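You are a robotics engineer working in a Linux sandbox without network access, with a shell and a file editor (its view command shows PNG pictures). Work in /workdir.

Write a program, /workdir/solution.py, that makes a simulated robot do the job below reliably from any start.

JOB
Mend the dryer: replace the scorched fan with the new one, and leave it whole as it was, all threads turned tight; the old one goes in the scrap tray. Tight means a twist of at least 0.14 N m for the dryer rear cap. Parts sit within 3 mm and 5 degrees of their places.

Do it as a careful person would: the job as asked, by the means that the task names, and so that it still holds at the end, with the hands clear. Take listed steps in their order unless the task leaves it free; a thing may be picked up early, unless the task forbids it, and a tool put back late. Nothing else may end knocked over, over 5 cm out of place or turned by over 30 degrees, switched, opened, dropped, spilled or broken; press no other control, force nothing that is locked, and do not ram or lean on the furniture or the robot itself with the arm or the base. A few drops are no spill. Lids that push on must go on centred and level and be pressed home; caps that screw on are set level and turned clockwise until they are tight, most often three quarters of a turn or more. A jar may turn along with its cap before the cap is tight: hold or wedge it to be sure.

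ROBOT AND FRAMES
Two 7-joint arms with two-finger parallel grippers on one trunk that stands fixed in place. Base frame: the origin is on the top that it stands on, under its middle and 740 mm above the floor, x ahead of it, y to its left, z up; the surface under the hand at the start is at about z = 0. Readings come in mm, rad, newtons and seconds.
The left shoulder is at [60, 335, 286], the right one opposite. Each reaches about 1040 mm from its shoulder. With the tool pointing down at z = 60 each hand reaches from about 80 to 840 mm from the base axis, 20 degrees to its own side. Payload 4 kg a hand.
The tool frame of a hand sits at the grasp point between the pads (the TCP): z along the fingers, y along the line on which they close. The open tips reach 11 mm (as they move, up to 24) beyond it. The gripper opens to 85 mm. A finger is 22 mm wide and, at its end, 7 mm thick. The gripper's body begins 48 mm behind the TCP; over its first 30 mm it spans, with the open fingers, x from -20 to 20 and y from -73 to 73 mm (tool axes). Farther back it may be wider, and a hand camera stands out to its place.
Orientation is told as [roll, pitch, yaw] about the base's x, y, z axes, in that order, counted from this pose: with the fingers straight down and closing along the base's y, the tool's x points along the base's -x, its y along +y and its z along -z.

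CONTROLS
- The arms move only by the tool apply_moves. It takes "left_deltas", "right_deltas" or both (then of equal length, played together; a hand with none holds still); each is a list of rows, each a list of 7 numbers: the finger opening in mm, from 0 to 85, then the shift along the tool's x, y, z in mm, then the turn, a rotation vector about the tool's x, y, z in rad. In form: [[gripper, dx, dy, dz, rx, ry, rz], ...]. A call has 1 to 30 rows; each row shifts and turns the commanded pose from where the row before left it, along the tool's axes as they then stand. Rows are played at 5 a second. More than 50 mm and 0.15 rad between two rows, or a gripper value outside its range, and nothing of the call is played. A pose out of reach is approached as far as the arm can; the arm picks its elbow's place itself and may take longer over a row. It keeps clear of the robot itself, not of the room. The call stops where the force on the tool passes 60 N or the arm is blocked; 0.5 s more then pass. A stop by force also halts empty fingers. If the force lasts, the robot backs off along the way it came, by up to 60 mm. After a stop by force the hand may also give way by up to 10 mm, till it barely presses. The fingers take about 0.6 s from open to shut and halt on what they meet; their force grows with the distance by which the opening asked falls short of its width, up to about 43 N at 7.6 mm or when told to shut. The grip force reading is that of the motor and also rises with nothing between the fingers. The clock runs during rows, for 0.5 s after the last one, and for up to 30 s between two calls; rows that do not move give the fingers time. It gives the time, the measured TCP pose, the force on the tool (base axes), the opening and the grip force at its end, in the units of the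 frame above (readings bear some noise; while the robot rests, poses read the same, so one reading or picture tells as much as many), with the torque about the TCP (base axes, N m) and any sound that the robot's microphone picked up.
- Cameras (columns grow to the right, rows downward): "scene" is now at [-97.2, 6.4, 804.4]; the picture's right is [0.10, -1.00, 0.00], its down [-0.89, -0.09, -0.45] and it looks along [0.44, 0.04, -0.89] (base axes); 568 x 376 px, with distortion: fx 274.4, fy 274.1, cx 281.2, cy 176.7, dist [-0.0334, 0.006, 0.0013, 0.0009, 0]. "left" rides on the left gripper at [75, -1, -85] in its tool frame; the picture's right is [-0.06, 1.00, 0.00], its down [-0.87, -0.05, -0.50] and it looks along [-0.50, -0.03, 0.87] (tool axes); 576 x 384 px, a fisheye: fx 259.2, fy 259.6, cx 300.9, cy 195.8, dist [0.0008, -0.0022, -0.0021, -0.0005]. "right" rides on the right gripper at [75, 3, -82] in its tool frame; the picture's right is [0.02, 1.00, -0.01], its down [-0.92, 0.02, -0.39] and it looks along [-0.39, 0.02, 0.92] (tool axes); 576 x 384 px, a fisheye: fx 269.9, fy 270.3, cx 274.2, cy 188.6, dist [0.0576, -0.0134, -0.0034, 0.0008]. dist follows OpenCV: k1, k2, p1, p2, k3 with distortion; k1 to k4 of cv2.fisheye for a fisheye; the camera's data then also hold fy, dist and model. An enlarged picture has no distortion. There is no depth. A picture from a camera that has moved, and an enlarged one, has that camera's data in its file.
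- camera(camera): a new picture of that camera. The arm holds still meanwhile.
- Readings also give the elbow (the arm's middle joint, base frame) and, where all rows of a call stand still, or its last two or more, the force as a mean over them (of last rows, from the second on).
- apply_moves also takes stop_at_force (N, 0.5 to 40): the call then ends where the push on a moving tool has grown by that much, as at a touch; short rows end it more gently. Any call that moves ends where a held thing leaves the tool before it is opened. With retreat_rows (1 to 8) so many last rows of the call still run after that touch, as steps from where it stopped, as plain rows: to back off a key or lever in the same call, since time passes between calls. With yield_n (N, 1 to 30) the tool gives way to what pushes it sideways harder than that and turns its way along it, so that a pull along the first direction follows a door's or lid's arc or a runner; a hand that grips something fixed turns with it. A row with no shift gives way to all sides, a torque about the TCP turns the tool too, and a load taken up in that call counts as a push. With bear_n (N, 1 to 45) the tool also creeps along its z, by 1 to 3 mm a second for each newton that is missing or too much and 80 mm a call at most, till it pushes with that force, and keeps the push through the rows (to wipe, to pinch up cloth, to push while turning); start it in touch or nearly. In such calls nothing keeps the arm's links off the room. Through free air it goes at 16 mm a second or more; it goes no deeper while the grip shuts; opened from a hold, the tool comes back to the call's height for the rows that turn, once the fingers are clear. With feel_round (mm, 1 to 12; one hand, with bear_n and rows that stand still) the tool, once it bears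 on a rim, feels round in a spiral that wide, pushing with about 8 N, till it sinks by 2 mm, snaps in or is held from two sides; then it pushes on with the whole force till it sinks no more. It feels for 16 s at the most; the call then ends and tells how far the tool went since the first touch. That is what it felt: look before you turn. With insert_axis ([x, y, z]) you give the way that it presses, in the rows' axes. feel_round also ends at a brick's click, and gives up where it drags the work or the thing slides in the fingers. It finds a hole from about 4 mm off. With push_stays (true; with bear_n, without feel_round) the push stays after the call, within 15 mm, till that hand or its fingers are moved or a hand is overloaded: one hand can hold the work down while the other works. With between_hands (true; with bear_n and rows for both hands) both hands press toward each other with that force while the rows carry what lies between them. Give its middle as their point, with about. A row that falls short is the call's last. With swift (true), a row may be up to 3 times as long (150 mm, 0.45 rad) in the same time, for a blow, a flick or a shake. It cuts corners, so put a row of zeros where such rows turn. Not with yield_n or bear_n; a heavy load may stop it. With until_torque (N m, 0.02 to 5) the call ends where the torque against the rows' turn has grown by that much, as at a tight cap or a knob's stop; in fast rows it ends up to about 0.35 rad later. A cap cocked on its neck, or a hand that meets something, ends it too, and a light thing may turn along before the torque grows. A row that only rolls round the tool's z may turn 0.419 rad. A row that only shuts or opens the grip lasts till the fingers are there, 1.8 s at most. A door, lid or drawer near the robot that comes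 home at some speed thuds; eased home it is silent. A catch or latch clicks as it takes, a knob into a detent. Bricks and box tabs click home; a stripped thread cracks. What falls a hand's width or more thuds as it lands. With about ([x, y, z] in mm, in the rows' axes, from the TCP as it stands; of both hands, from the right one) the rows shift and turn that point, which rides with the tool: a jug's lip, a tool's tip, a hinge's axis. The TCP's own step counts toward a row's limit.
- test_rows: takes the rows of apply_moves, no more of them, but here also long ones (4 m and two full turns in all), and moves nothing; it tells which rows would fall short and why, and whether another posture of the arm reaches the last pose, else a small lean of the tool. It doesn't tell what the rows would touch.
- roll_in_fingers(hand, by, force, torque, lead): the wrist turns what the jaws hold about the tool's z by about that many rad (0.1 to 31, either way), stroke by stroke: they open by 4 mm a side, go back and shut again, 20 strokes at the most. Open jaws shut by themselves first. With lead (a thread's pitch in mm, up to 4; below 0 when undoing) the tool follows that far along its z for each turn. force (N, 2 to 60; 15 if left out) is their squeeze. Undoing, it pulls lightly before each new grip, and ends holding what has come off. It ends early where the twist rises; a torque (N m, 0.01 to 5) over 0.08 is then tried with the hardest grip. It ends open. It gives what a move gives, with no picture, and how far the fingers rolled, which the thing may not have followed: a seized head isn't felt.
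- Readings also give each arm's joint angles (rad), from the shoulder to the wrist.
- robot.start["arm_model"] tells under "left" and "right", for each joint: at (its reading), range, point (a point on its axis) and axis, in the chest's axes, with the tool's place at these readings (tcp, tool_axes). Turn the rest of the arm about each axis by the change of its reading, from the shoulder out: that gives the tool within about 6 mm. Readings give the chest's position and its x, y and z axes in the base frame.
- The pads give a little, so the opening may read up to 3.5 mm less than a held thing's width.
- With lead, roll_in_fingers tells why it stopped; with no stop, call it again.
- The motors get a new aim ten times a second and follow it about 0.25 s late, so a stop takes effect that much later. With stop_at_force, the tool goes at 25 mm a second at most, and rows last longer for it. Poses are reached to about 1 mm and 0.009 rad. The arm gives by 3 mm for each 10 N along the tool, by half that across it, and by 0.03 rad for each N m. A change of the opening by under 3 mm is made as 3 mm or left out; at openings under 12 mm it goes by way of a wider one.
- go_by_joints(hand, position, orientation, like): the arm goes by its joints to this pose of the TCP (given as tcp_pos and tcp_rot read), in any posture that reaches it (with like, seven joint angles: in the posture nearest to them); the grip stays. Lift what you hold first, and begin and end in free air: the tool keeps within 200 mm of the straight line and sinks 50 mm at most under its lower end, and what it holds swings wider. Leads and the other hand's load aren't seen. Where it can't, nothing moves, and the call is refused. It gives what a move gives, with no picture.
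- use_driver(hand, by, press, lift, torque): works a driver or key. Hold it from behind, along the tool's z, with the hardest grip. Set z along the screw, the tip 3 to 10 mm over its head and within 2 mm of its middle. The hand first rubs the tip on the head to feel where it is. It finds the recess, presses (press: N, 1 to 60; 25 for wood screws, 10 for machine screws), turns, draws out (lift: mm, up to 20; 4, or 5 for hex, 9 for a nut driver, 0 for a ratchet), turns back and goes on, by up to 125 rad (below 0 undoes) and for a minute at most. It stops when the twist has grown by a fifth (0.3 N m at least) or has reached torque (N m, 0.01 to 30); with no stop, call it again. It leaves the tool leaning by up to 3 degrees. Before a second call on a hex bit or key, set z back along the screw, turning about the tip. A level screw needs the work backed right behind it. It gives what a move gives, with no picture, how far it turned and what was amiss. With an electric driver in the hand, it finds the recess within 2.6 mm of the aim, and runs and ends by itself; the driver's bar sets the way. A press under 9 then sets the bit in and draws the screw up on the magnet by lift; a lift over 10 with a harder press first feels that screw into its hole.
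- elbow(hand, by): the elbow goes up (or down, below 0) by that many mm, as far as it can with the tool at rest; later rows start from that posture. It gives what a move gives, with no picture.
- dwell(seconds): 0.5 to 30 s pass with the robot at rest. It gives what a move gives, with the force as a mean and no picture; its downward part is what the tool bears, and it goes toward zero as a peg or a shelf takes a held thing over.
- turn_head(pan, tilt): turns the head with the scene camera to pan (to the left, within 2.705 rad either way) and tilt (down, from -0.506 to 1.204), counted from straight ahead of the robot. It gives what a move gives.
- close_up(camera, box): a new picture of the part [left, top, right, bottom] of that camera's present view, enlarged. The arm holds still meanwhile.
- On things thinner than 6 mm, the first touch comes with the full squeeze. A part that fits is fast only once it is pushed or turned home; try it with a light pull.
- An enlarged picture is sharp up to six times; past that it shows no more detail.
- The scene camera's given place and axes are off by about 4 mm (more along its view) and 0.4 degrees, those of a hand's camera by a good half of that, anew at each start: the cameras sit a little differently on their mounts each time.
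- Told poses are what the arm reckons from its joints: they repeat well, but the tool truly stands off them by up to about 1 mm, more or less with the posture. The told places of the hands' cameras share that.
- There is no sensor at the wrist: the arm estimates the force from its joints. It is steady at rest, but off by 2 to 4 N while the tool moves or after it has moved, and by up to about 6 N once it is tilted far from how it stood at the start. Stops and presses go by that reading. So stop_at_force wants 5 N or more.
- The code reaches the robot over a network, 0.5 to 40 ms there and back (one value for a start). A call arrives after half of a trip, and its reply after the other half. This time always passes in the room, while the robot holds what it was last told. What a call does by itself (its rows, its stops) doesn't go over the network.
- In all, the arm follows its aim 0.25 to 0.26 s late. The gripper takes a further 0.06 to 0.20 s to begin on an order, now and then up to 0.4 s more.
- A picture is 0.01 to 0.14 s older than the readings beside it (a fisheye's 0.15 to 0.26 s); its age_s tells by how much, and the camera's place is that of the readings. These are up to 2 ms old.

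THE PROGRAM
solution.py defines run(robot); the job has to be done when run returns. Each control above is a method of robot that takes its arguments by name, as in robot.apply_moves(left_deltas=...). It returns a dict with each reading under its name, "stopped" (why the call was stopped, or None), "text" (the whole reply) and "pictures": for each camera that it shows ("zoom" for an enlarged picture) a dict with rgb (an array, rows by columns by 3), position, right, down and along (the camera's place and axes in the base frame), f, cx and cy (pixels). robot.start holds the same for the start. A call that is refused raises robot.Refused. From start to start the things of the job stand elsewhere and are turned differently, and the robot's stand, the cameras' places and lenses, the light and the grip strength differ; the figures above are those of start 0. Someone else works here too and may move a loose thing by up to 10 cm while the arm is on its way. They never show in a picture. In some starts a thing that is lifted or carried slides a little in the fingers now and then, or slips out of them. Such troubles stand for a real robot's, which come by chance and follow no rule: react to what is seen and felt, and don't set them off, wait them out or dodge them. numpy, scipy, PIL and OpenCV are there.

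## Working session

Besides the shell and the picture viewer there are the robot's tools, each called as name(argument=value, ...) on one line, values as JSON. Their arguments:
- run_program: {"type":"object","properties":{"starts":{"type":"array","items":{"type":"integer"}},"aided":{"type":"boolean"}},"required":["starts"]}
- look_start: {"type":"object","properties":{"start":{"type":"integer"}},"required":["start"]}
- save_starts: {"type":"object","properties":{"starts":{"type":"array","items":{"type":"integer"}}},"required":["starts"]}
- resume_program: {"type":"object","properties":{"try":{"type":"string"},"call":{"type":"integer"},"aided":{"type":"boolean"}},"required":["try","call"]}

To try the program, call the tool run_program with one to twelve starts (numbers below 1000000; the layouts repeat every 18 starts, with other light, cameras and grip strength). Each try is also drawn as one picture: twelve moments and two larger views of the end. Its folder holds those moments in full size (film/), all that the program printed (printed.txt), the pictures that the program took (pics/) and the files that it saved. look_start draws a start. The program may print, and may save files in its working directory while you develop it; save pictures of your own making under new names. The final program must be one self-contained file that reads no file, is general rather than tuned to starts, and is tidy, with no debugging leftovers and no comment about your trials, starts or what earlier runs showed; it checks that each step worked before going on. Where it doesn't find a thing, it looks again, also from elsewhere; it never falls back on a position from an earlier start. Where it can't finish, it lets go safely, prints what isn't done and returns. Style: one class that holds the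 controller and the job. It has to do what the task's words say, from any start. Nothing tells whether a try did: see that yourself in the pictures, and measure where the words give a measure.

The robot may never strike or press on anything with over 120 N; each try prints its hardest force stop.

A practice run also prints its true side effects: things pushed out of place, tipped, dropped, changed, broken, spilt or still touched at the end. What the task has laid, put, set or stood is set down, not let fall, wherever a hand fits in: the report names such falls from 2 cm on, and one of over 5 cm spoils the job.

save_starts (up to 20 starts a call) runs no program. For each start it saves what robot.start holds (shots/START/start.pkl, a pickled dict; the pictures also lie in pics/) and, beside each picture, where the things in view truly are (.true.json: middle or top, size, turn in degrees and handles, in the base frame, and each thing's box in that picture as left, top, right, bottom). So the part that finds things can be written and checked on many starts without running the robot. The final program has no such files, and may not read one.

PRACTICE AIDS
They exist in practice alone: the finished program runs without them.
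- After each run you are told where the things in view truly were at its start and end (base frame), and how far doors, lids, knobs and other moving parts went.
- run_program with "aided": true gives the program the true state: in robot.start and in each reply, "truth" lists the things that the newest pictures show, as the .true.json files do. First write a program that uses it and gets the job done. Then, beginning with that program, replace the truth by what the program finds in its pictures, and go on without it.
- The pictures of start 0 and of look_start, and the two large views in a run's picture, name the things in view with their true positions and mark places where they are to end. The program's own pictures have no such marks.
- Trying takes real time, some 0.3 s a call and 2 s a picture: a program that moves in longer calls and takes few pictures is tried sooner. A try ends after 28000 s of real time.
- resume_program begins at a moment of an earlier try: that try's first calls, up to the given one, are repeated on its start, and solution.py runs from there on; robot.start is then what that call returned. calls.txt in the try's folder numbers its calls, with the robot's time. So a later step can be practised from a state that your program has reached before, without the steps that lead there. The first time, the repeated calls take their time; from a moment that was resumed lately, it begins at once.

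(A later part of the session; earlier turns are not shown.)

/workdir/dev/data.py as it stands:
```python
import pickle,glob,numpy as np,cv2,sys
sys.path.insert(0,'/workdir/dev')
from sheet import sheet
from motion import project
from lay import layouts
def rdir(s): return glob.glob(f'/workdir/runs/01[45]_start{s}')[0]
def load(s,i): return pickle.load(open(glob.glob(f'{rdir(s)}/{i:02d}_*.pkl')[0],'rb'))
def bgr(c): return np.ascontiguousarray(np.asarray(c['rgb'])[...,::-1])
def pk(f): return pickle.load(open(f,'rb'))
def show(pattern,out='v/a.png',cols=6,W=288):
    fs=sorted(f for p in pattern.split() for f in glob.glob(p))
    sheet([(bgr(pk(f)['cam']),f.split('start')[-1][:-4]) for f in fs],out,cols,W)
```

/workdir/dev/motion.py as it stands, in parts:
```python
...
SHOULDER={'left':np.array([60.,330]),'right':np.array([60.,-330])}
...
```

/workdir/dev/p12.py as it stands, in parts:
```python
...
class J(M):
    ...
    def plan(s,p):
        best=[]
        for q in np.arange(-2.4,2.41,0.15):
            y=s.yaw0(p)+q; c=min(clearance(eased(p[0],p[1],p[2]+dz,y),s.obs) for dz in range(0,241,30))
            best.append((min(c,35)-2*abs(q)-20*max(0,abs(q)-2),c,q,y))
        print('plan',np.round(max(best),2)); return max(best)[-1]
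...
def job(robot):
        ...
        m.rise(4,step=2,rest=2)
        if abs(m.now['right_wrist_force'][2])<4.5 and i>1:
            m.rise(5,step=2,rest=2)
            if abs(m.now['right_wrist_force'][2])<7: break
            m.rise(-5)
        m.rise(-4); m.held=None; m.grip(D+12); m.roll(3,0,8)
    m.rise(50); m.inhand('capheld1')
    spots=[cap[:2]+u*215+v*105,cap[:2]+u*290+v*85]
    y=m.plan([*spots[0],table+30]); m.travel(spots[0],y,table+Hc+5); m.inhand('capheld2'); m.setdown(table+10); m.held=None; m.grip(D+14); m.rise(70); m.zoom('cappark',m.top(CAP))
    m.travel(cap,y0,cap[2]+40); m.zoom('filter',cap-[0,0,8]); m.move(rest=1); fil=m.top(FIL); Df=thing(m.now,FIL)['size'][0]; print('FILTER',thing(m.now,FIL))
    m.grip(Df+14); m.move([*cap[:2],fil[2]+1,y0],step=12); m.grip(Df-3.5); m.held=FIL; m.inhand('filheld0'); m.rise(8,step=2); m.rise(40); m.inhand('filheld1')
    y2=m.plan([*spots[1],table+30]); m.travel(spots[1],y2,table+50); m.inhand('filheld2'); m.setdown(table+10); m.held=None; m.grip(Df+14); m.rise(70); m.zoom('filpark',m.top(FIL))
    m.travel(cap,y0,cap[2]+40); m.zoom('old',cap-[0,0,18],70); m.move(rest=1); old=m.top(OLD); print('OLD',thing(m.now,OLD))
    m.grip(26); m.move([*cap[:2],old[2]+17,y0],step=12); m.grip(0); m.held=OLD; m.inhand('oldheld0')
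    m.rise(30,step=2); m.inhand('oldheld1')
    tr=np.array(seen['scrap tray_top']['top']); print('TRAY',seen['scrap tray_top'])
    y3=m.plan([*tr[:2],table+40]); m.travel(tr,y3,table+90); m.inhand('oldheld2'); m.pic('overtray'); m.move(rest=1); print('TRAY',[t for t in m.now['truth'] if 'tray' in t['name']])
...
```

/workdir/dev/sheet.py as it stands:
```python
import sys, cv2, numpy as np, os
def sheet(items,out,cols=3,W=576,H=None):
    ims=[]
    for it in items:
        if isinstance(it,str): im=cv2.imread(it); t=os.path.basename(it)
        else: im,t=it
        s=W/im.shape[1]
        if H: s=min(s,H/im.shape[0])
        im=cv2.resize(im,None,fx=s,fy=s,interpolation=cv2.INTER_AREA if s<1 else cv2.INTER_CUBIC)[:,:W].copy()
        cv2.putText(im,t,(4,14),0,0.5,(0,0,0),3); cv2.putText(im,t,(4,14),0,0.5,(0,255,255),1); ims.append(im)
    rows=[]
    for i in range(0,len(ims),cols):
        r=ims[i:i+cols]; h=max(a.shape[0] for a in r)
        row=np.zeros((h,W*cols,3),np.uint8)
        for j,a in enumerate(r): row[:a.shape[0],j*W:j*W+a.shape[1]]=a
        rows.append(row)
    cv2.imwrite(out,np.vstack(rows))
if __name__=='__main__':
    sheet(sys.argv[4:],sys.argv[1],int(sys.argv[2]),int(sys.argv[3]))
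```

run_program(starts=[0,1,2,3,4,5,6,7,8], aided=true)

```text
start 0: the program ran to its end; ended at 364 s after 246 calls; force stops 0; side effects: none; picture: runs/017_start0/film.png
truly, at the start (base frame, mm): new fan middle [89.0, 195.0, 10.0], turned 41.0 degrees; dryer rear cap middle [190.0, 160.0, 169.0], turned -154.0 degrees; scrap tray top [96.0, -143.0, 4.0], turned -101.0 degrees; dryer repair leaflet middle [406.0, 378.0, 131.0], turned -89.0 degrees
truly, at the end (base frame, mm): new fan middle [137.0, 280.0, 10.0], turned 35.0 degrees; dryer rear cap middle [190.0, 160.0, 167.0], turned -78.0 degrees; scorched fan middle [95.0, -151.0, 13.0], turned -164.0 degrees; scrap tray top [96.0, -143.0, 4.0], turned -101.0 degrees; comb nozzle box middle [386.0, -278.0, 37.0], turned 151.0 degrees; scrap tray middle [96.0, -143.0, 13.0], turned -101.0 degrees

start 1: the program ran to its end; ended at 387 s after 255 calls; force stops 0; side effects: none; picture: runs/017_start1/film.png
truly, at the start (base frame, mm): new fan middle [147.0, 246.0, 9.0], turned 141.0 degrees; dryer rear cap middle [196.0, 113.0, 172.0], turned -141.0 degrees; scrap tray top [121.0, -192.0, 3.0], turned -93.0 degrees; dryer repair leaflet middle [423.0, 322.0, 136.0], turned -90.0 degrees; comb nozzle box middle [470.0, -283.0, 48.0], turned -101.0 degrees
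truly, at the end (base frame, mm): new fan middle [196.0, 113.0, 171.0], turned -121.0 degrees; dryer rear cap middle [196.0, 113.0, 170.0], turned -122.0 degrees; scorched fan middle [112.0, -204.0, 13.0], turned -10.0 degrees; scrap tray top [121.0, -192.0, 3.0], turned -93.0 degrees; scrap tray middle [121.0, -192.0, 12.0], turned -93.0 degrees; comb nozzle box middle [470.0, -283.0, 48.0], turned -101.0 degrees

start 2: the program ran to its end; ended at 373 s after 247 calls; force stops 0; side effects: none; picture: runs/017_start2/film.png
truly, at the start (base frame, mm): new fan middle [205.0, 290.0, 3.0], turned -54.0 degrees; dryer rear cap middle [214.0, 104.0, 172.0], turned -101.0 degrees; scrap tray top [88.0, -188.0, -3.0], turned -109.0 degrees; dryer repair leaflet middle [461.0, 210.0, 120.0], turned -112.0 degrees
truly, at the end (base frame, mm): dryer filter middle [176.0, -202.0, 8.0], turned -130.0 degrees; new fan middle [214.0, 104.0, 172.0], turned -32.0 degrees; dryer rear cap middle [214.0, 104.0, 172.0], turned -48.0 degrees; scorched fan middle [84.0, -198.0, 7.0], turned -177.0 degrees; scrap tray top [88.0, -188.0, -3.0], turned -109.0 degrees; scrap tray middle [88.0, -188.0, 7.0], turned -109.0 degrees

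start 3: the program ran to its end; ended at 355 s after 245 calls; force stops 0; side effects: none; picture: runs/017_start3/film.png
truly, at the start (base frame, mm): new fan middle [260.0, 313.0, 4.0], turned -155.0 degrees; dryer rear cap middle [347.0, 173.0, 160.0], turned 24.0 degrees; scrap tray top [262.0, -104.0, -2.0], turned -111.0 degrees; dryer repair leaflet middle [579.0, 433.0, 128.0], turned -91.0 degrees; scrap tray middle [262.0, -104.0, 8.0], turned -111.0 degrees
truly, at the end (base frame, mm): new fan middle [347.0, 173.0, 160.0], turned -168.0 degrees; dryer rear cap middle [347.0, 173.0, 159.0], turned 178.0 degrees; scorched fan middle [261.0, -105.0, 8.0], turned -136.0 degrees; scrap tray top [262.0, -104.0, -2.0], turned -111.0 degrees; scrap tray middle [262.0, -104.0, 8.0], turned -111.0 degrees

start 4: the program ran to its end; ended at 394 s after 260 calls; force stops 0; side effects: none; picture: runs/017_start4/film.png
truly, at the start (base frame, mm): new fan middle [197.0, 270.0, 10.0], turned 51.0 degrees; dryer rear cap middle [148.0, 99.0, 179.0], turned -176.0 degrees; scrap tray top [66.0, -180.0, 3.0], turned -90.0 degrees; dryer repair leaflet middle [396.0, 392.0, 136.0], turned -104.0 degrees
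truly, at the end (base frame, mm): dryer filter middle [155.0, -211.0, 15.0], turned -125.0 degrees; new fan middle [148.0, 99.0, 178.0], turned 101.0 degrees; dryer rear cap middle [148.0, 99.0, 178.0], turned 7.0 degrees; scorched fan middle [64.0, -190.0, 14.0], turned 158.0 degrees; scrap tray top [66.0, -180.0, 3.0], turned -90.0 degrees; comb nozzle box middle [358.0, -338.0, 53.0], turned -131.0 degrees; scrap tray middle [66.0, -180.0, 13.0], turned -90.0 degrees

start 5: the program ran to its end; ended at 382 s after 262 calls; force stops 0; side effects: none; picture: runs/017_start5/film.png
truly, at the start (base frame, mm): new fan middle [209.0, 254.0, 8.0], turned -76.0 degrees; dryer rear cap middle [286.0, 139.0, 162.0], turned -52.0 degrees; scrap tray top [195.0, -137.0, 2.0], turned -87.0 degrees; dryer repair leaflet middle [496.0, 461.0, 133.0], turned -107.0 degrees
truly, at the end (base frame, mm): new fan middle [286.0, 139.0, 160.0], turned -115.0 degrees; dryer rear cap middle [286.0, 139.0, 160.0], turned 46.0 degrees; scorched fan middle [192.0, -138.0, 11.0], turned -139.0 degrees; scrap tray top [195.0, -136.0, 2.0], turned -87.0 degrees; scrap tray middle [195.0, -136.0, 12.0], turned -87.0 degrees

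start 6: the program ran to its end; ended at 412 s after 271 calls; force stops 0; side effects: none; picture: runs/017_start6/film.png
truly, at the start (base frame, mm): new fan middle [413.0, 197.0, 3.0], turned 104.0 degrees; dryer rear cap middle [308.0, 96.0, 167.0], turned -126.0 degrees; scrap tray top [82.0, -127.0, -3.0], turned -127.0 degrees; dryer repair leaflet middle [628.0, 158.0, 131.0], turned -124.0 degrees
truly, at the end (base frame, mm): dryer filter middle [212.0, -195.0, 8.0], turned -143.0 degrees; new fan middle [308.0, 96.0, 168.0], turned 108.0 degrees; dryer rear cap middle [308.0, 96.0, 167.0], turned 36.0 degrees; scorched fan middle [80.0, -130.0, 7.0], turned -111.0 degrees; scrap tray top [82.0, -127.0, -3.0], turned -127.0 degrees; scrap tray middle [82.0, -127.0, 7.0], turned -127.0 degrees

start 7: the program ran to its end; ended at 356 s after 242 calls; force stops 0; side effects: none; picture: runs/017_start7/film.png
truly, at the start (base frame, mm): new fan middle [139.0, 197.0, 3.0], turned 61.0 degrees; dryer rear cap middle [186.0, 91.0, 163.0], turned -83.0 degrees; scrap tray top [161.0, -222.0, -3.0], turned -76.0 degrees; dryer repair leaflet middle [348.0, 302.0, 120.0], turned -89.0 degrees; comb nozzle box middle [515.0, -314.0, 30.0], turned 46.0 degrees; diffuser nozzle box middle [511.0, -429.0, 68.0], turned -32.0 degrees
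truly, at the end (base frame, mm): new fan middle [186.0, 91.0, 164.0], turned 78.0 degrees; dryer rear cap middle [186.0, 91.0, 163.0], turned -52.0 degrees; scorched fan middle [152.0, -231.0, 7.0], turned -126.0 degrees; scrap tray top [161.0, -222.0, -3.0], turned -76.0 degrees; scrap tray middle [161.0, -222.0, 7.0], turned -76.0 degrees

start 8: the program ran to its end; ended at 384 s after 249 calls; force stops 0; side effects: none; picture: runs/017_start8/film.png
truly, at the start (base frame, mm): new fan middle [176.0, 302.0, 8.0], turned -58.0 degrees; dryer rear cap middle [206.0, 140.0, 182.0], turned -96.0 degrees; scrap tray top [123.0, -158.0, 2.0], turned -95.0 degrees; dryer repair leaflet middle [458.0, 303.0, 141.0], turned -103.0 degrees
truly, at the end (base frame, mm): new fan middle [189.0, 353.0, 8.0], turned -49.0 degrees; dryer rear cap middle [206.0, 140.0, 182.0], turned -20.0 degrees; scorched fan middle [119.0, -166.0, 12.0], turned -9.0 degrees; scrap tray top [123.0, -158.0, 2.0], turned -95.0 degrees; scrap tray middle [123.0, -158.0, 11.0], turned -95.0 degrees; comb nozzle box middle [419.0, -307.0, 24.0], turned -124.0 degrees
```

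```bash
cd /workdir && f(){ grep -v "^[0-9.]* settle" $1/printed.txt | sed -e 's/ q \[[^]]*\]//; s/ T \[[^]]*\]//; s/ None None \[\]//; s/  */ /g; s/stopped in row.*got/STOP/; s/right hand out of reach[^]]*/OOR/' ; }; for s in 0 1 2 3 4 5 6 7 8; do echo "== $s"; f runs/017_start$s | grep -E "MOVED|^NEW|PARK|pop|snap|thud|click|crack|OOR|leav|left the" | cut -c1-170; done; f runs/017_start2 | grep -A9 FILPARK | cut -c1-170;  f runs/017_start8 | grep -A5 "^NEW" | cut -c1-170
```

```text
== 0
158.6 rise e[0. 0.8 0.3] [190.0, 160.8, 225.3] F [-2.3, -0.3, -0.1] g 13.2 42.7 None pop [] in hand [-0.7 0.3 27.3] tilt 2
NEW [ 89. 195. 19.] [137. 280. 19.]
MOVED
195.4 over e[-23.6 -42.2 -0.8] [113.4, 237.8, 264.2] F [0.1, -0.1, 0.5] g 85.2 0.1 None None ['OOR] 
196.2 down e[-23.6 -42.2 125.4] [113.4, 237.8, 264.4] F [0.2, -0.1, 0.5] g 85.2 0.0 None None ['OOR] 
197.9 move e[-23.6 -42.2 200.3] [113.4, 237.8, 264.3] F [0.2, -0.1, 0.5] g 85.2 0.0 None None ['OOR] 
NEW [137. 280. 19.] [137. 280. 19.]
201.8 move e[-22.6 -40.2 218.5] [114.4, 239.8, 254.5] F [0.6, 0.1, 0.3] g 26.4 0.1 None None ['OOR] 
FILPARK [ 280.04825196 -128.47237705] [ 279. -129. 29.]
CAPPARK [298.73627538 -53.13475178] [298. -53. 42.]
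== 1
171.0 rise e[ 0. -0.2 0. ] [196.0, 112.8, 228.0] F [1.0, -0.9, -1.1] g 13.3 48.9 None pop [] in hand [ 0.2 -0.1 28. ] tilt 0
NEW [147. 246. 19.] [147. 246. 19.]
225.3 rise e[ 0.2 0. 15.4] [196.2, 113.0, 197.1] F [3.2, -6.6, 29.2] g 13.6 49.2 None snap [] in hand [-0.3 -0.3 26.1] tilt 0
FILPARK [ 281. -177.] [ 280. -177. 29.]
CAPPARK [ 301. -102.] [ 299. -102. 42.]
== 2
168.8 rise e[-0.3 0.5 -0.1] [213.7, 104.5, 229.9] F [-0.4, 0.1, -0.8] g 14.4 47.0 None pop [] in hand [-0.4 0.5 26.9] tilt 1
NEW [205. 290. 14.] [205. 290. 14.]
219.3 rise e[-0.1 -0.4 7.7] [213.9, 103.6, 200.0] F [-0.4, -6.9, 16.6] g 14.1 46.7 None snap [] in hand [ 0.4 -0. 28. ] tilt 1
FILPARK [ 184.17471555 -196.72487826] [ 176. -202. 24.]
MOVED
FILPARK [ 176. -202.] [ 176. -202. 24.]
243.8 move e[-1.6 0.7 26.9] [174.4, -201.3, 51.9] F [0.9, -0.5, 0.3] g 65.1 0.1 None None ['OOR] 
CAPPARK [ 230.81388715 -134.67822104] [ 231. -134. 38.]
== 3
159.1 rise e[-0.5 0. 0.1] [346.5, 173.0, 216.1] F [-0.7, 0.3, 0.7] g 12.4 40.2 None pop [] in hand [-0.3 -0.4 26.1] tilt 0
NEW [260. 313. 13.] [260. 313. 13.]
210.9 rise e[-0.5 -0.3 19.5] [346.5, 172.7, 185.9] F [-4.9, -9.9, 31.4] g 13.2 41.1 None snap [] in hand [ 0.3 0.2 25.9] tilt 0
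FILPARK [ 426.92585622 -118.43928614] [ 426. -118. 23.]
CAPPARK [448.23174061 -43.79975713] [447. -44. 35.]
== 4
174.6 rise e[-0.6 -0.1 0.3] [147.4, 98.9, 236.3] F [-0.7, 0.2, 0.2] g 14.4 45.1 None pop [] in hand [-0. -0.5 27.3] tilt 1
NEW [197. 270. 20.] [197. 270. 20.]
227.2 rise e[-0.9 -1.3 13.8] [147.1, 97.7, 204.5] F [1.5, -11.1, 32.1] g 13.1 44.8 None snap [] in hand [ 1.5 0.4 26.5] tilt 0
FILPARK [ 160.31778701 -202.94912175] [ 155. -211. 31.]
MOVED
FILPARK [ 155. -211.] [ 155. -211. 31.]
248.7 move e[-1.7 0.1 28.8] [153.3, -210.9, 60.8] F [1.7, 0.1, 0.7] g 64.0 0.0 None None ['OOR] 
CAPPARK [ 197.86784371 -135.01538019] [ 199. -136. 44.]
== 5
162.3 rise e[-0.2 0.1 -0.2] [285.8, 139.1, 216.8] F [-1.0, -0.1, 0.3] g 12.5 44.1 None pop [] in hand [ 0.1 0.2 26.8] tilt 1
NEW [209. 254. 17.] [259. 245. 17.]
MOVED
NEW [259. 245. 17.] [259. 245. 17.]
220.4 rise e[ 0. -0.2 13.8] [286.0, 138.8, 187.5] F [-3.2, -7.3, 29.3] g 13.3 44.0 None snap [] in hand [ 0.1 -0.2 27.5] tilt 0
FILPARK [ 282.49810989 -163.17997413] [ 282. -163. 26.]
CAPPARK [323.55208286 -97.30455153] [323. -97. 39.]
== 6
192.3 rise e[ 0.6 -0.1 0.8] [308.6, 95.9, 225.8] F [0.0, 0.7, -2.6] g 14.0 47.0 None pop [] in hand [-0.1 -0.6 27.8] tilt 1
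NEW [413. 197. 14.] [413. 197. 14.]
242.4 rise e[-0.2 -0.9 10. ] [307.8, 95.1, 194.2] F [-0.7, -8.2, 18.6] g 14.0 47.3 None snap [] in hand [ 0.9 -0.4 26.2] tilt 0
FILPARK [ 216.30225166 -191.95229284] [ 213. -196. 24.]
MOVED
FILPARK [ 213. -196.] [ 213. -196. 24.]
263.2 move e[-2.2 0.7 19.3] [210.8, -195.3, 44.3] F [0.5, 2.3, -1.5] g 63.2 0.0 None None ['OOR] 
CAPPARK [ 274.82247087 -140.95833296] [ 274. -141. 37.]
== 7
170.5 rise e[0.7 0.3 0.8] [186.7, 91.3, 221.8] F [-0.1, -0.4, 0.1] g 12.8 36.7 None pop [] in hand [-0.5 -0.5 27.8] tilt 0
NEW [139. 197. 13.] [139. 197. 13.]
218.2 rise e[-0.1 -0.1 7.6] [185.9, 90.9, 190.4] F [-0.2, -3.8, 17.2] g 13.7 36.3 None snap [] in hand [ 0.1 0. 26.4] tilt 0
FILPARK [ 276.04825196 -197.47237705] [ 273. -198. 23.]
CAPPARK [ 294.73627538 -122.13475178] [ 294. -123. 36.]
== 8
175.9 rise e[ 0. -0.6 0.6] [206.0, 139.4, 241.6] F [0.3, -0.6, -1.4] g 14.4 43.2 None pop [] in hand [ 0.8 0.8 28.6] tilt 2
207.8 down e[ 0.5 -2. 47.9] [176.5, 300.0, 186.9] F [0.5, -1.3, 0.0] g 85.1 0.1 None None ['OOR] 
209.4 move e[-1.000e-01 -1.700e+00 1.236e+02] [175.9, 300.3, 187.6] F [0.2, -0.8, -0.1] g 85.1 0.2 None None ['OOR] 
NEW [176. 302. 19.] [176. 302. 19.]
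223.3 up e[ 0.6 0.7 -113.3] [176.6, 302.7, 166.7] F [0.5, -1.1, 0.8] g 0.0 34.6 None None ['OOR] in hand [ -0.9 -49.6 159.4] tilt 0
FILPARK [ 223.58564975 -161.68815841] [ 224. -162. 30.]
CAPPARK [259.94438012 -93.10942463] [260. -93. 44.]
FILPARK [ 184.17471555 -196.72487826] [ 176. -202. 24.]
MOVED
235.8 up e[-2.3 0.8 0.5] [181.9, -195.9, 269.5] F [1.5, -0.1, -0.8] g 60.3 0.1 
236.6 over e[-1.8 1.5 -0.2] [174.2, -200.5, 268.8] F [0.4, 0.2, -0.9] g 60.3 0.0 
239.4 down e[-1.5 0.6 0. ] [174.5, -201.4, 73.0] F [1.1, 0.3, 0.5] g 60.3 0.0 
241.1 move e[-1.6 0.7 0.2] [174.4, -201.3, 73.2] F [1.1, 0.2, 0.5] g 60.3 0.1 
FILPARK [ 176. -202.] [ 176. -202. 24.]
242.4 grip e[-1.6 0.7 0.2] [174.4, -201.3, 73.2] F [1.1, 0.4, 0.5] g 65.1 0.0 
243.8 move e[-1.6 0.7 26.9] [174.4, -201.3, 51.9] F [0.9, -0.5, 0.3] g 65.1 0.1 None None ['OOR] 
244.9 grip e[ 0. 0. -0.1] [174.4, -201.3, 51.8] F [0.9, -0.6, 0.4] g 47.4 0.0 
247.2 rise e[0.2 0.2 0.3] [174.6, -201.1, 82.2] F [0.8, 0.8, 0.0] g 47.4 0.1 in hand [12.9 1.6 73.1] tilt 0
249.2 up e[-0.2 0.7 0.1] [174.2, -200.6, 269.1] F [0.7, 0.5, -0.3] g 47.4 0.1 in hand [ -0.6 2. 261.1] tilt 0
251.9 over e[ 0.7 1.2 -1. ] [214.7, 105.2, 268.0] F [0.6, 0.2, -0.2] g 47.4 0.0 in hand [-300.2 66.3 262.6] tilt 0
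252.9 down e[ 1.1 0.3 -0.9] [215.1, 104.3, 227.1] F [0.1, 2.1, -0.3] g 47.4 0.2 in hand [-300.8 67. 220. ] tilt 0
259.4 touch e[0.8 0.5 0.8] [214.8, 104.5, 178.8] F [0.0, -0.5, 2.5] g 47.4 0.0 in hand [-301.1 67. 171.7] tilt 0
260.7 rise e[0.5 0.6 4.5] [214.5, 104.6, 178.5] F [-1.3, -1.9, 10.5] g 48.1 1.4 in hand [-301.4 68.5 170.4] tilt 0
NEW [176. 302. 19.] [176. 302. 19.]
212.7 grip e[ 0. 0. -0.1] [175.9, 300.3, 187.5] F [0.1, -0.9, 0.1] g 25.9 0.0 
217.0 move e[ 0.6 -0.2 -0.7] [176.6, 301.8, 35.3] F [1.6, -1.8, 1.2] g 25.9 0.1 
218.3 grip e[ 0.9 -0.6 -0.4] [176.9, 301.4, 35.6] F [1.0, -1.2, 0.8] g 0.0 34.5 
221.1 rise e[ 0.3 0.6 -1.5] [176.3, 302.6, 64.5] F [1.3, -1.2, 1.4] g 0.0 34.3 in hand [ -0.8 -52.1 56.3] tilt 0
223.3 up e[ 0.6 0.7 -113.3] [176.6, 302.7, 166.7] F [0.5, -1.1, 0.8] g 0.0 34.6 None None ['OOR] in hand [ -0.9 -49.6 159.4] tilt 0
```

```bash
cd /workdir && python3 - <<'E'
s=open('dev/p12.py').read()
s=s.replace("    y=m.plan([*spots[0],table+30])","""    while np.linalg.norm(spots[1]-SHOULDER['right'])<285: spots=[q+v*10-u*4 for q in spots]
    y=m.plan([*spots[0],table+30])""")
open('dev/p12.py','w').write(s)
E
cat dev/motion.py > solution.py; sed -n '1,7p' dev/p11.py >> solution.py; cat dev/p12.py >> solution.py
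cat > dev/ev.py <<'E'
import re,sys,glob,numpy as np
for d in sys.argv[1:]:
    last=None; out=[]
    for l in open(d+'/printed.txt'):
        if l.startswith(('NEW','FILPARK','CAPPARK')): prev=l.strip()
        if 'MOVED' in l: out.append(re.sub(r' +',' ',prev))
        m=re.search(r'in hand \[(.*)\] tilt (\d+)',l)
        if m:
            v=np.array(m[1].split(),float)
            if last is not None and np.abs(v-last).max()>1.7 and np.abs(last).max()<40: out.append(f"{l.split()[0]} {l.split()[1]} {last}->{v} tilt {m[2]}")
            last=v
        elif re.match(r'[\d.]+ ',l): last=None
        if re.search('thud|crack|held thing|left the',l): out.append(l[:6]+l[l.index(' q '):][30:].strip())
    print(d,out)
E
python3 dev/ev.py runs/017*
```

```text
runs/017_start0 ['NEW [ 89. 195. 19.] [137. 280. 19.]']
runs/017_start1 []
runs/017_start2 ['FILPARK [ 184.17471555 -196.72487826] [ 176. -202. 24.]', '281.1 up [-0.5  0.1 10.2]->[0.2 0.1 4.8] tilt 0']
runs/017_start3 []
runs/017_start4 ['FILPARK [ 160.31778701 -202.94912175] [ 155. -211. 31.]']
runs/017_start5 ['NEW [209. 254. 17.] [259. 245. 17.]']
runs/017_start6 ['FILPARK [ 216.30225166 -191.95229284] [ 213. -196. 24.]', '266.7 rise [ 4.   0.8 36.2]->[ 6.4  0.6 66.4] tilt 0']
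runs/017_start7 []
runs/017_start8 ['304.4 roll [-0.6 -0.1 11. ]->[ 1.2  0.3 10.8] tilt 0']
```

run_program(starts=[9,10,11,12,13,14,15,16,17], aided=true)

```text
start 9: the program ran to its end; ended at 310 s after 229 calls; force stops 3, the hardest at 78 N; side effects: none; picture: runs/018_start9/film.png
truly, at the start (base frame, mm): new fan middle [358.0, 101.0, 9.0], turned 80.0 degrees; dryer rear cap middle [269.0, 27.0, 172.0], turned -123.0 degrees; scrap tray top [34.0, -183.0, 3.0], turned -124.0 degrees; dryer repair leaflet middle [550.0, 69.0, 130.0], turned -125.0 degrees; comb nozzle box middle [288.0, -460.0, 53.0], turned -137.0 degrees
truly, at the end (base frame, mm): dryer filter middle [269.0, 27.0, 174.0], turned -125.0 degrees; new fan middle [269.0, 27.0, 173.0], turned 101.0 degrees; dryer rear cap middle [420.0, -179.0, 20.0], turned 48.0 degrees; scorched fan middle [34.0, -191.0, 13.0], turned 178.0 degrees; scrap tray top [34.0, -183.0, 3.0], turned -124.0 degrees; dryer repair leaflet middle [550.0, 68.0, 130.0], turned -125.0 degrees

start 10: the program ran to its end; ended at 379 s after 249 calls; force stops 0; side effects: none; picture: runs/018_start10/film.png
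truly, at the start (base frame, mm): new fan middle [154.0, 109.0, 2.0], turned -133.0 degrees; dryer rear cap middle [204.0, 205.0, 158.0], turned -82.0 degrees; scrap tray top [188.0, -84.0, -4.0], turned -79.0 degrees; dryer repair leaflet middle [285.0, 555.0, 130.0], turned -92.0 degrees; comb nozzle box middle [541.0, -142.0, 45.0], turned -101.0 degrees; scrap tray middle [188.0, -84.0, 6.0], turned -79.0 degrees
truly, at the end (base frame, mm): new fan middle [150.0, 162.0, 3.0], turned 103.0 degrees; dryer rear cap middle [204.0, 205.0, 158.0], turned -16.0 degrees; scorched fan middle [189.0, -84.0, 6.0], turned -112.0 degrees; scrap tray top [188.0, -84.0, -4.0], turned -79.0 degrees; scrap tray middle [188.0, -84.0, 6.0], turned -79.0 degrees; comb nozzle box middle [541.0, -142.0, 45.0], turned -101.0 degrees

start 11: the program ran to its end; ended at 352 s after 243 calls; force stops 0; side effects: none; picture: runs/018_start11/film.png
truly, at the start (base frame, mm): new fan middle [222.0, 340.0, 1.0], turned 43.0 degrees; dryer rear cap middle [283.0, 235.0, 174.0], turned 101.0 degrees; scrap tray top [274.0, -81.0, -5.0], turned -78.0 degrees; dryer repair leaflet middle [494.0, 451.0, 120.0], turned -80.0 degrees; scrap tray middle [274.0, -81.0, 5.0], turned -78.0 degrees; comb nozzle box middle [620.0, -168.0, 16.0], turned -64.0 degrees
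truly, at the end (base frame, mm): new fan middle [283.0, 235.0, 174.0], turned -4.0 degrees; dryer rear cap middle [283.0, 235.0, 173.0], turned -29.0 degrees; scorched fan middle [274.0, -81.0, 5.0], turned -104.0 degrees; scrap tray top [274.0, -81.0, -5.0], turned -78.0 degrees; scrap tray middle [274.0, -81.0, 5.0], turned -78.0 degrees

start 12: the program ran to its end; ended at 361 s after 244 calls; force stops 0; side effects: none; picture: runs/018_start12/film.png
truly, at the start (base frame, mm): new fan middle [137.0, -53.0, 4.0], turned -143.0 degrees; dryer rear cap middle [167.0, 136.0, 168.0], turned -85.0 degrees; scrap tray top [148.0, -172.0, -3.0], turned -85.0 degrees; comb nozzle box middle [472.0, -266.0, 48.0], turned -57.0 degrees; dryer repair leaflet middle [344.0, 407.0, 121.0], turned -99.0 degrees
truly, at the end (base frame, mm): new fan middle [137.0, -53.0, 4.0], turned -143.0 degrees; dryer rear cap middle [167.0, 136.0, 168.0], turned 175.0 degrees; scorched fan middle [144.0, -181.0, 7.0], turned -123.0 degrees; scrap tray top [148.0, -172.0, -3.0], turned -85.0 degrees; scrap tray middle [148.0, -172.0, 7.0], turned -85.0 degrees; comb nozzle box middle [472.0, -266.0, 48.0], turned -57.0 degrees

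start 13: the program ran to its end; ended at 373 s after 246 calls; force stops 0; side effects: none; picture: runs/018_start13/film.png
truly, at the start (base frame, mm): new fan middle [217.0, 108.0, 3.0], turned 32.0 degrees; dryer rear cap middle [312.0, 147.0, 164.0], turned 46.0 degrees; scrap tray top [222.0, -160.0, -3.0], turned -107.0 degrees; dryer repair leaflet middle [462.0, 441.0, 136.0], turned -82.0 degrees; scrap tray middle [222.0, -160.0, 6.0], turned -107.0 degrees
truly, at the end (base frame, mm): new fan middle [312.0, 147.0, 164.0], turned -51.0 degrees; dryer rear cap middle [312.0, 147.0, 164.0], turned 60.0 degrees; scorched fan middle [219.0, -162.0, 7.0], turned -109.0 degrees; scrap tray top [222.0, -160.0, -3.0], turned -107.0 degrees; scrap tray middle [222.0, -160.0, 6.0], turned -107.0 degrees

start 14: the program ran to its end; ended at 397 s after 265 calls; force stops 0; side effects: none; picture: runs/018_start14/film.png
truly, at the start (base frame, mm): new fan middle [357.0, 135.0, 7.0], turned -119.0 degrees; dryer rear cap middle [259.0, 26.0, 181.0], turned -129.0 degrees; scrap tray top [30.0, -180.0, 0.0], turned -118.0 degrees
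truly, at the end (base frame, mm): new fan middle [259.0, 26.0, 181.0], turned -115.0 degrees; dryer rear cap middle [259.0, 26.0, 181.0], turned -91.0 degrees; scorched fan middle [32.0, -194.0, 11.0], turned -15.0 degrees; scrap tray top [30.0, -179.0, 0.0], turned -118.0 degrees

start 15: the program ran to its end; ended at 420 s after 280 calls; force stops 6, the hardest at 112 N; side effects: mend cap is still touched; picture: runs/018_start15/film.png
truly, at the start (base frame, mm): new fan middle [252.0, 133.0, 7.0], turned -63.0 degrees; dryer rear cap middle [205.0, 9.0, 166.0], turned 163.0 degrees; scrap tray top [6.0, -192.0, 1.0], turned -113.0 degrees; dryer repair leaflet middle [505.0, 93.0, 120.0], turned -119.0 degrees; comb nozzle box middle [215.0, -485.0, 44.0], turned -166.0 degrees
truly, at the end (base frame, mm): dryer filter middle [205.0, 11.0, 182.0], turned 12.0 degrees; new fan middle [205.0, 11.0, 185.0], turned -143.0 degrees; dryer rear cap middle [217.0, -6.0, 246.0], turned 23.0 degrees; scrap tray top [9.0, -183.0, 1.0], turned -114.0 degrees; dryer repair leaflet middle [505.0, 93.0, 120.0], turned -119.0 degrees; scrap tray middle [9.0, -183.0, 11.0], turned -114.0 degrees

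start 16: the program ran to its end; ended at 332 s after 243 calls; force stops 2, the hardest at 101 N; side effects: none; picture: runs/018_start16/film.png
truly, at the start (base frame, mm): new fan middle [414.0, 125.0, 6.0], turned 126.0 degrees; dryer rear cap middle [311.0, 73.0, 164.0], turned 41.0 degrees; scrap tray top [90.0, -103.0, 0.0], turned -145.0 degrees; dryer repair leaflet middle [620.0, 51.0, 123.0], turned -134.0 degrees
truly, at the end (base frame, mm): dryer filter middle [311.0, 73.0, 165.0], turned -152.0 degrees; new fan middle [311.0, 73.0, 164.0], turned 127.0 degrees; dryer rear cap middle [446.0, -264.0, 17.0], turned -129.0 degrees; scorched fan middle [91.0, -105.0, 10.0], turned -111.0 degrees; scrap tray top [90.0, -103.0, 0.0], turned -145.0 degrees; scrap tray middle [90.0, -103.0, 10.0], turned -145.0 degrees; dryer repair leaflet middle [620.0, 51.0, 123.0], turned -134.0 degrees

start 17: the program ran to its end; ended at 375 s after 255 calls; force stops 0; side effects: none; picture: runs/018_start17/film.png
truly, at the start (base frame, mm): new fan middle [271.0, 199.0, 7.0], turned 27.0 degrees; dryer rear cap middle [191.0, 93.0, 159.0], turned -77.0 degrees; scrap tray top [191.0, -235.0, 2.0], turned -88.0 degrees; comb nozzle box middle [542.0, -280.0, 33.0], turned -146.0 degrees; scrap tray middle [191.0, -235.0, 12.0], turned -88.0 degrees; dryer repair leaflet middle [292.0, 481.0, 126.0], turned -68.0 degrees
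truly, at the end (base frame, mm): new fan middle [191.0, 93.0, 160.0], turned 44.0 degrees; dryer rear cap middle [191.0, 93.0, 159.0], turned 32.0 degrees; scorched fan middle [181.0, -242.0, 11.0], turned -119.0 degrees; scrap tray top [191.0, -235.0, 2.0], turned -88.0 degrees; scrap tray middle [191.0, -235.0, 12.0], turned -88.0 degrees
```

```bash
cd /workdir && python3 dev/ev.py runs/018*
```

```text
runs/018_start10 ['125.2 over [-0.3 -0.3 10.2]->[1.5 0.1 9.6] tilt 0', '219.9 up [-2.  -0.  29.3]->[-1.000e-01  6.580e+01  1.767e+02] tilt 106', '219.9 1.4  0.7] stopped in row 6 (right hand): the held thing left the tool; the commanded pose is now the measured one thud [] in hand [-1.000e-01  6.580e+01  1.767e+02] tilt 106']
runs/018_start11 ['FILPARK [417.06663053 -35.83415327] [ 410. -129. 22.]']
runs/018_start12 []
runs/018_start13 []
runs/018_start14 ['127.7 over [ 2.5  0.2 12.2]->[ 0.8 -1.5 14. ] tilt 0', '159.1 down [ 0.7 -0.6 18.5]->[ 0.7 -1.2 28.9] tilt 0', 'CAPPARK [ 410.43690222 -254.60802669] [ 416. -253. 42.]', '312.9 roll [ 2.5 -0.   9.7]->[-0.1 -0.3 10.4] tilt 0']
runs/018_start15 ['111.2 0.8 -0.4] None thud []', '174.1 rise [-1.9  3.6 32.5]->[-0.8  7.8 32.8] tilt 0', '174.1 1.  -0.4] stopped in row 3 (right hand): the held thing left the tool; the commanded pose is now the measured one None [] in hand [-0.8  7.8 32.8] tilt 0', '176.3 up [-0.6  7.9 32.8]->[-0.8  6.6 97.4] tilt 0', '225.5 rise [ 0.7 -0.4 26.8]->[-0.  -0.3 25. ] tilt 0', 'FILPARK [ 352.45659628 -312.84088027] [ 347. -308. 26.]', 'CAPPARK [ 406.30971194 -256.94059464] [ 396. -225. 39.]', '289.3 over [ 1.3 -0.7 10.3]->[ 2.2  0.2 16.8] tilt 1', '301.2 roll [ 1.8  0.7 16.5]->[ 0.6 -1.2 16.1] tilt 1']
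runs/018_start16 ['51.9 roll [-0.4 -0.2  9. ]->[-2.1  0.5  9.1] tilt 0', '125.2 0.8 -0.7] None thud []', 'NEW [414. 125. 16.] [414. 192. 16.]', 'FILPARK [ 340.21749084 -263.83132014] [ 358. -267. 25.]', 'CAPPARK [ 406.70366464 -223.77400253] [ 446. -264. 38.]']
runs/018_start17 ['292.4 touch [ 0.2 -0.   8.2]->[-0.1 -0.3  5.2] tilt 0']
runs/018_start9 ['CAPPARK [ 409.95107604 -251.14887051] [ 420. -179. 42.]']
```

```bash
cd /workdir && f(){ grep -v "^[0-9.]* settle" $1/printed.txt | sed -e 's/ q \[[^]]*\]//; s/ T \[[^]]*\]//; s/ None None \[\]//; s/  */ /g; s/stopped in row.*got/STOP/; s/right hand out of reach[^]]*/OOR/; s/the commanded pose.*one//' ; }; echo 9; f runs/018_start9 | grep -A8 -m1 CAPPARK | cut -c1-190; f runs/018_start9 | grep "stopped" | cut -c1-220; echo 12;  f runs/018_start12 | grep -B4 -A3 "^NEW" | cut -c1-150; echo 15; f runs/018_start15 | grep -E "stopped|thud|^1(0[5-9]|6[5-9]|7[0-4])" | cut -c1-220;  echo 16; f runs/018_start16 | grep -E "stopped|thud|^12[0-5]" | cut -c1-220; python3 -c "
import sys; sys.path.insert(0,'dev')
from data import *
show('runs/018_start10/*newheld[012]* runs/018_start14/*filheld[12]* runs/018_start15/*capheld[234]* runs/018_start16/*capheld2* runs/018_start9/*cappark* runs/017_start2/*capheld[34]*',cols=7,W=250)
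"
```

```text
9
CAPPARK [ 409.95107604 -251.14887051] [ 420. -179. 42.]
MOVED
264.9 up e[-1.2 1.2 0.1] [408.8, -249.9, 269.1] F [1.1, 0.4, -3.3] g 73.9 0.0 
266.1 over e[-0.6 1.3 0. ] [419.4, -177.7, 269.0] F [-1.2, -0.4, -2.5] g 73.9 0.0 
267.8 down e[ 0.3 1.7 30.7] [420.3, -177.3, 119.7] F [-0.9, 0.7, -1.7] g 73.9 0.1 stopped in row 6 (right hand): the force on the tool passed its limit at 66 N (the readings are from after t
269.5 move e[0.2 0. 0.4] [420.5, -177.3, 120.1] F [-0.6, 0.7, -1.9] g 73.9 0.1 
CAPPARK [ 420. -179.] [ 420. -179. 42.]
271.0 move e[16.2 10.8 81.5] [436.2, -168.2, 111.5] F [-1.9, 1.8, -1.2] g 73.9 0.1 stopped in row 5 (right hand): the force on the tool passed its limit at 78 N (the readings are from after 
272.1 grip e[-1.2 0.5 0.6] [435.0, -167.7, 112.1] F [-2.1, 1.4, -1.0] g 54.1 0.2 
267.8 down e[ 0.3 1.7 30.7] [420.3, -177.3, 119.7] F [-0.9, 0.7, -1.7] g 73.9 0.1 stopped in row 6 (right hand): the force on the tool passed its limit at 66 N (the readings are from after the stop);  [] 
271.0 move e[16.2 10.8 81.5] [436.2, -168.2, 111.5] F [-1.9, 1.8, -1.2] g 73.9 0.1 stopped in row 5 (right hand): the force on the tool passed its limit at 78 N (the readings are from after the stop);  [] 
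302.3 move e[ -1.2 0.2 125. ] [267.8, 27.2, 155.0] F [-1.2, 2.4, 4.7] g 73.0 11.0 stopped in row 3 (right hand): the force on the tool passed its limit at 78 N (the readings are from after the stop);  [] 
304.3 roll 3.00 [269.0, 27.9, 158.3] F [-2.9, -2.4, 3.0] g 69.1 38.8 stopped in row 2 (right hand): the torque grew by the amount asked;  [] in hand [-244.2 -65.9 144.2] tilt 0
12
192.5 over e[ 0.9 0.6 -0.2] [137.9, -52.4, 264.8] F [1.8, -0.4, 0.2] g 85.2 0.1 
194.1 down e[ 0.7 0. -0.3] [137.7, -53.0, 133.7] F [1.4, 1.1, 1.7] g 85.2 0.0 
196.6 move e[ 0.4 -0.4 -0.1] [137.4, -53.4, 58.9] F [1.1, 2.0, 1.6] g 85.2 0.0 
198.3 move e[ 0.5 -0.2 0.2] [137.5, -53.2, 59.2] F [1.0, 2.0, 1.5] g 85.2 0.1 
NEW [137. -53. 14.] [137. -53. 14.]
199.8 grip e[ 0.5 -0.2 0.1] [137.5, -53.2, 59.1] F [1.2, 2.2, 1.5] g 25.7 0.1 
201.0 move e[ 1.6 6.2 13.7] [138.6, -46.8, 44.7] F [2.2, 0.7, 27.7] g 25.7 0.0 
202.3 grip e[ 1.4 5.8 13.7] [138.4, -47.2, 44.7] F [1.5, 0.5, 27.6] g 0.0 29.8 
15
103.4 down e[ -5.5 3.3 182.3] [400.8, -253.6, 226.3] F [-0.7, -0.8, -0.4] g 56.8 22.6 stopped in row 3 (right hand): the force on the tool passed its limit at 66 N (the readings are from after the stop);  [] in hand [ 1.
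111.2 grip e[ 1. 0.5 -0.1] [401.8, -253.1, 177.5] F [-1.1, 0.2, -1.8] g 70.8 0.2 None thud [] 
133.5 down e[ -3.2 0.3 194.7] [349.3, -312.5, 241.7] F [-6.2, -0.5, 2.2] g 46.8 18.3 stopped in row 3 (right hand): the force on the tool passed its limit at 112 N (the readings are from after the stop);  [] in hand [ 0.
166.1 over e[-5.1 4.6 1. ] [199.9, 13.6, 263.0] F [0.6, -0.7, 0.3] g 61.2 0.1 
167.0 down e[-5.6 4.1 0.9] [199.4, 13.1, 227.9] F [0.4, 1.5, 0.1] g 61.2 0.1 
168.6 move e[-5.4 4. 1.4] [199.6, 13.0, 228.4] F [0.5, 1.5, 0.2] g 61.2 0.0 
169.9 grip e[-5.4 4. 1.3] [199.6, 13.0, 228.3] F [0.6, 1.5, 0.2] g 26.0 0.1 
171.0 move e[-5.6 4.2 4.8] [199.4, 13.2, 196.8] F [0.5, -1.6, 10.7] g 26.4 2.3 
172.3 grip e[-2.2 3.2 5.5] [202.8, 12.2, 197.5] F [7.8, -3.7, 11.5] g 0.0 30.8 
174.1 rise e[ -6.3 3.8 -24.1] [198.7, 12.8, 197.9] F [0.7, 0.2, 0.8] g 0.0 33.4 stopped in row 3 (right hand): the held thing left the tool;  [] in hand [-0.8 7.8 32.8] tilt 0
239.5 down e[-3.3 0.8 73.1] [349.2, -312.0, 150.1] F [1.6, 0.3, 2.0] g 59.6 0.1 stopped in row 6 (right hand): the force on the tool passed its limit at 82 N (the readings are from after the stop);  [] 
244.0 down e[ -0.8 2.1 165.1] [346.2, -305.9, 242.1] F [-0.8, 0.7, -0.2] g 59.6 0.1 stopped in row 3 (right hand): the force on the tool passed its limit at 60 N (the readings are from after the stop);  [] 
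254.9 up e[ -6.2 -0.3 -192.5] [340.8, -308.3, 69.5] F [0.7, -0.1, 1.1] g 47.2 20.0 stopped in row 2 (right hand): the force on the tool passed its limit at 60 N (the readings are from after the stop);  [] in hand [ 3.3 -
271.9 down e[ -2.4 3.2 124.6] [403.9, -253.7, 211.6] F [0.0, 0.9, 1.1] g 71.2 0.1 stopped in row 4 (right hand): the force on the tool passed its limit at 60 N (the readings are from after the stop);  [] 
419.7 move e[ -62.3 74.2 -125.9] [217.7, -5.8, 254.1] F [0.8, 0.9, -1.2] g 57.6 40.8 stopped in row 3 (right hand): the arm was blocked (upper arm on something outside);  [] in hand [ 0.4 -0.5 8.1] tilt 0
16
119.7 down e[ 4.1 -4.3 93. ] [410.8, -228.1, 136.0] F [-0.2, 0.4, 0.6] g 56.7 22.4 stopped in row 7 (right hand): the arm was blocked;  [] in hand [-1.2 0.5 9. ] tilt 1
123.8 touch e[ 6.5 -7.3 113.9] [417.3, -235.4, 119.9] F [-0.6, 1.8, 2.1] g 56.7 22.8 stopped in row 14 (right hand): the arm was blocked (upper arm on something outside);  [] in hand [-0.8 0.2 8.9] tilt 3
125.2 grip e[ 0.8 -0.1 1.7] [418.1, -235.5, 121.6] F [-1.1, 1.6, 0.4] g 72.0 0.1 None thud [] 
148.5 down e[-0. -0.9 16.9] [340.2, -264.7, 62.9] F [-0.1, 2.4, 1.8] g 46.8 19.3 stopped in row 8 (right hand): the arm was blocked (upper arm on something outside);  [] in hand [ 0.7 0.5 16.9] tilt 0
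152.7 touch e[ 6.9 -4.2 39.8] [347.1, -268.9, 45.8] F [-0.6, 0.1, 1.8] g 46.8 19.1 stopped in row 14 (right hand): the arm was blocked (upper arm on something outside);  [] in hand [ 0.6 0.1 16.8] tilt 1
287.8 down e[ -7.2 11.1 150.7] [438.8, -252.9, 236.7] F [-1.6, 1.5, 0.8] g 72.5 0.1 stopped in row 3 (right hand): the force on the tool passed its limit at 60 N (the readings are from after the stop);  [] 
293.3 move e[-8.3 10.8 37.1] [437.7, -253.2, 63.1] F [-2.6, 1.1, 1.6] g 72.5 0.0 stopped in row 18 (right hand): the arm was blocked (upper arm on something outside);  [] 
322.9 move e[ -4.1 -4.1 108.5] [306.9, 68.9, 134.5] F [-0.2, 0.6, 4.9] g 83.2 4.6 stopped in row 3 (right hand): the force on the tool passed its limit at 101 N (the readings are from after the stop);  [] 
324.8 roll 3.00 [312.3, 72.9, 142.4] F [8.6, 7.1, 7.6] g 68.5 35.3 stopped in row 1 (right hand): the torque grew by the amount asked;  [] in hand [-306.6 -188.2 133. ] tilt 0
331.9 move e[ -3.4 41.8 -47.8] [276.6, -38.2, 332.2] F [0.5, 1.7, 0.9] g 69.9 0.0 stopped in row 6 (right hand): the arm was blocked (upper arm on something outside);  [] 
```

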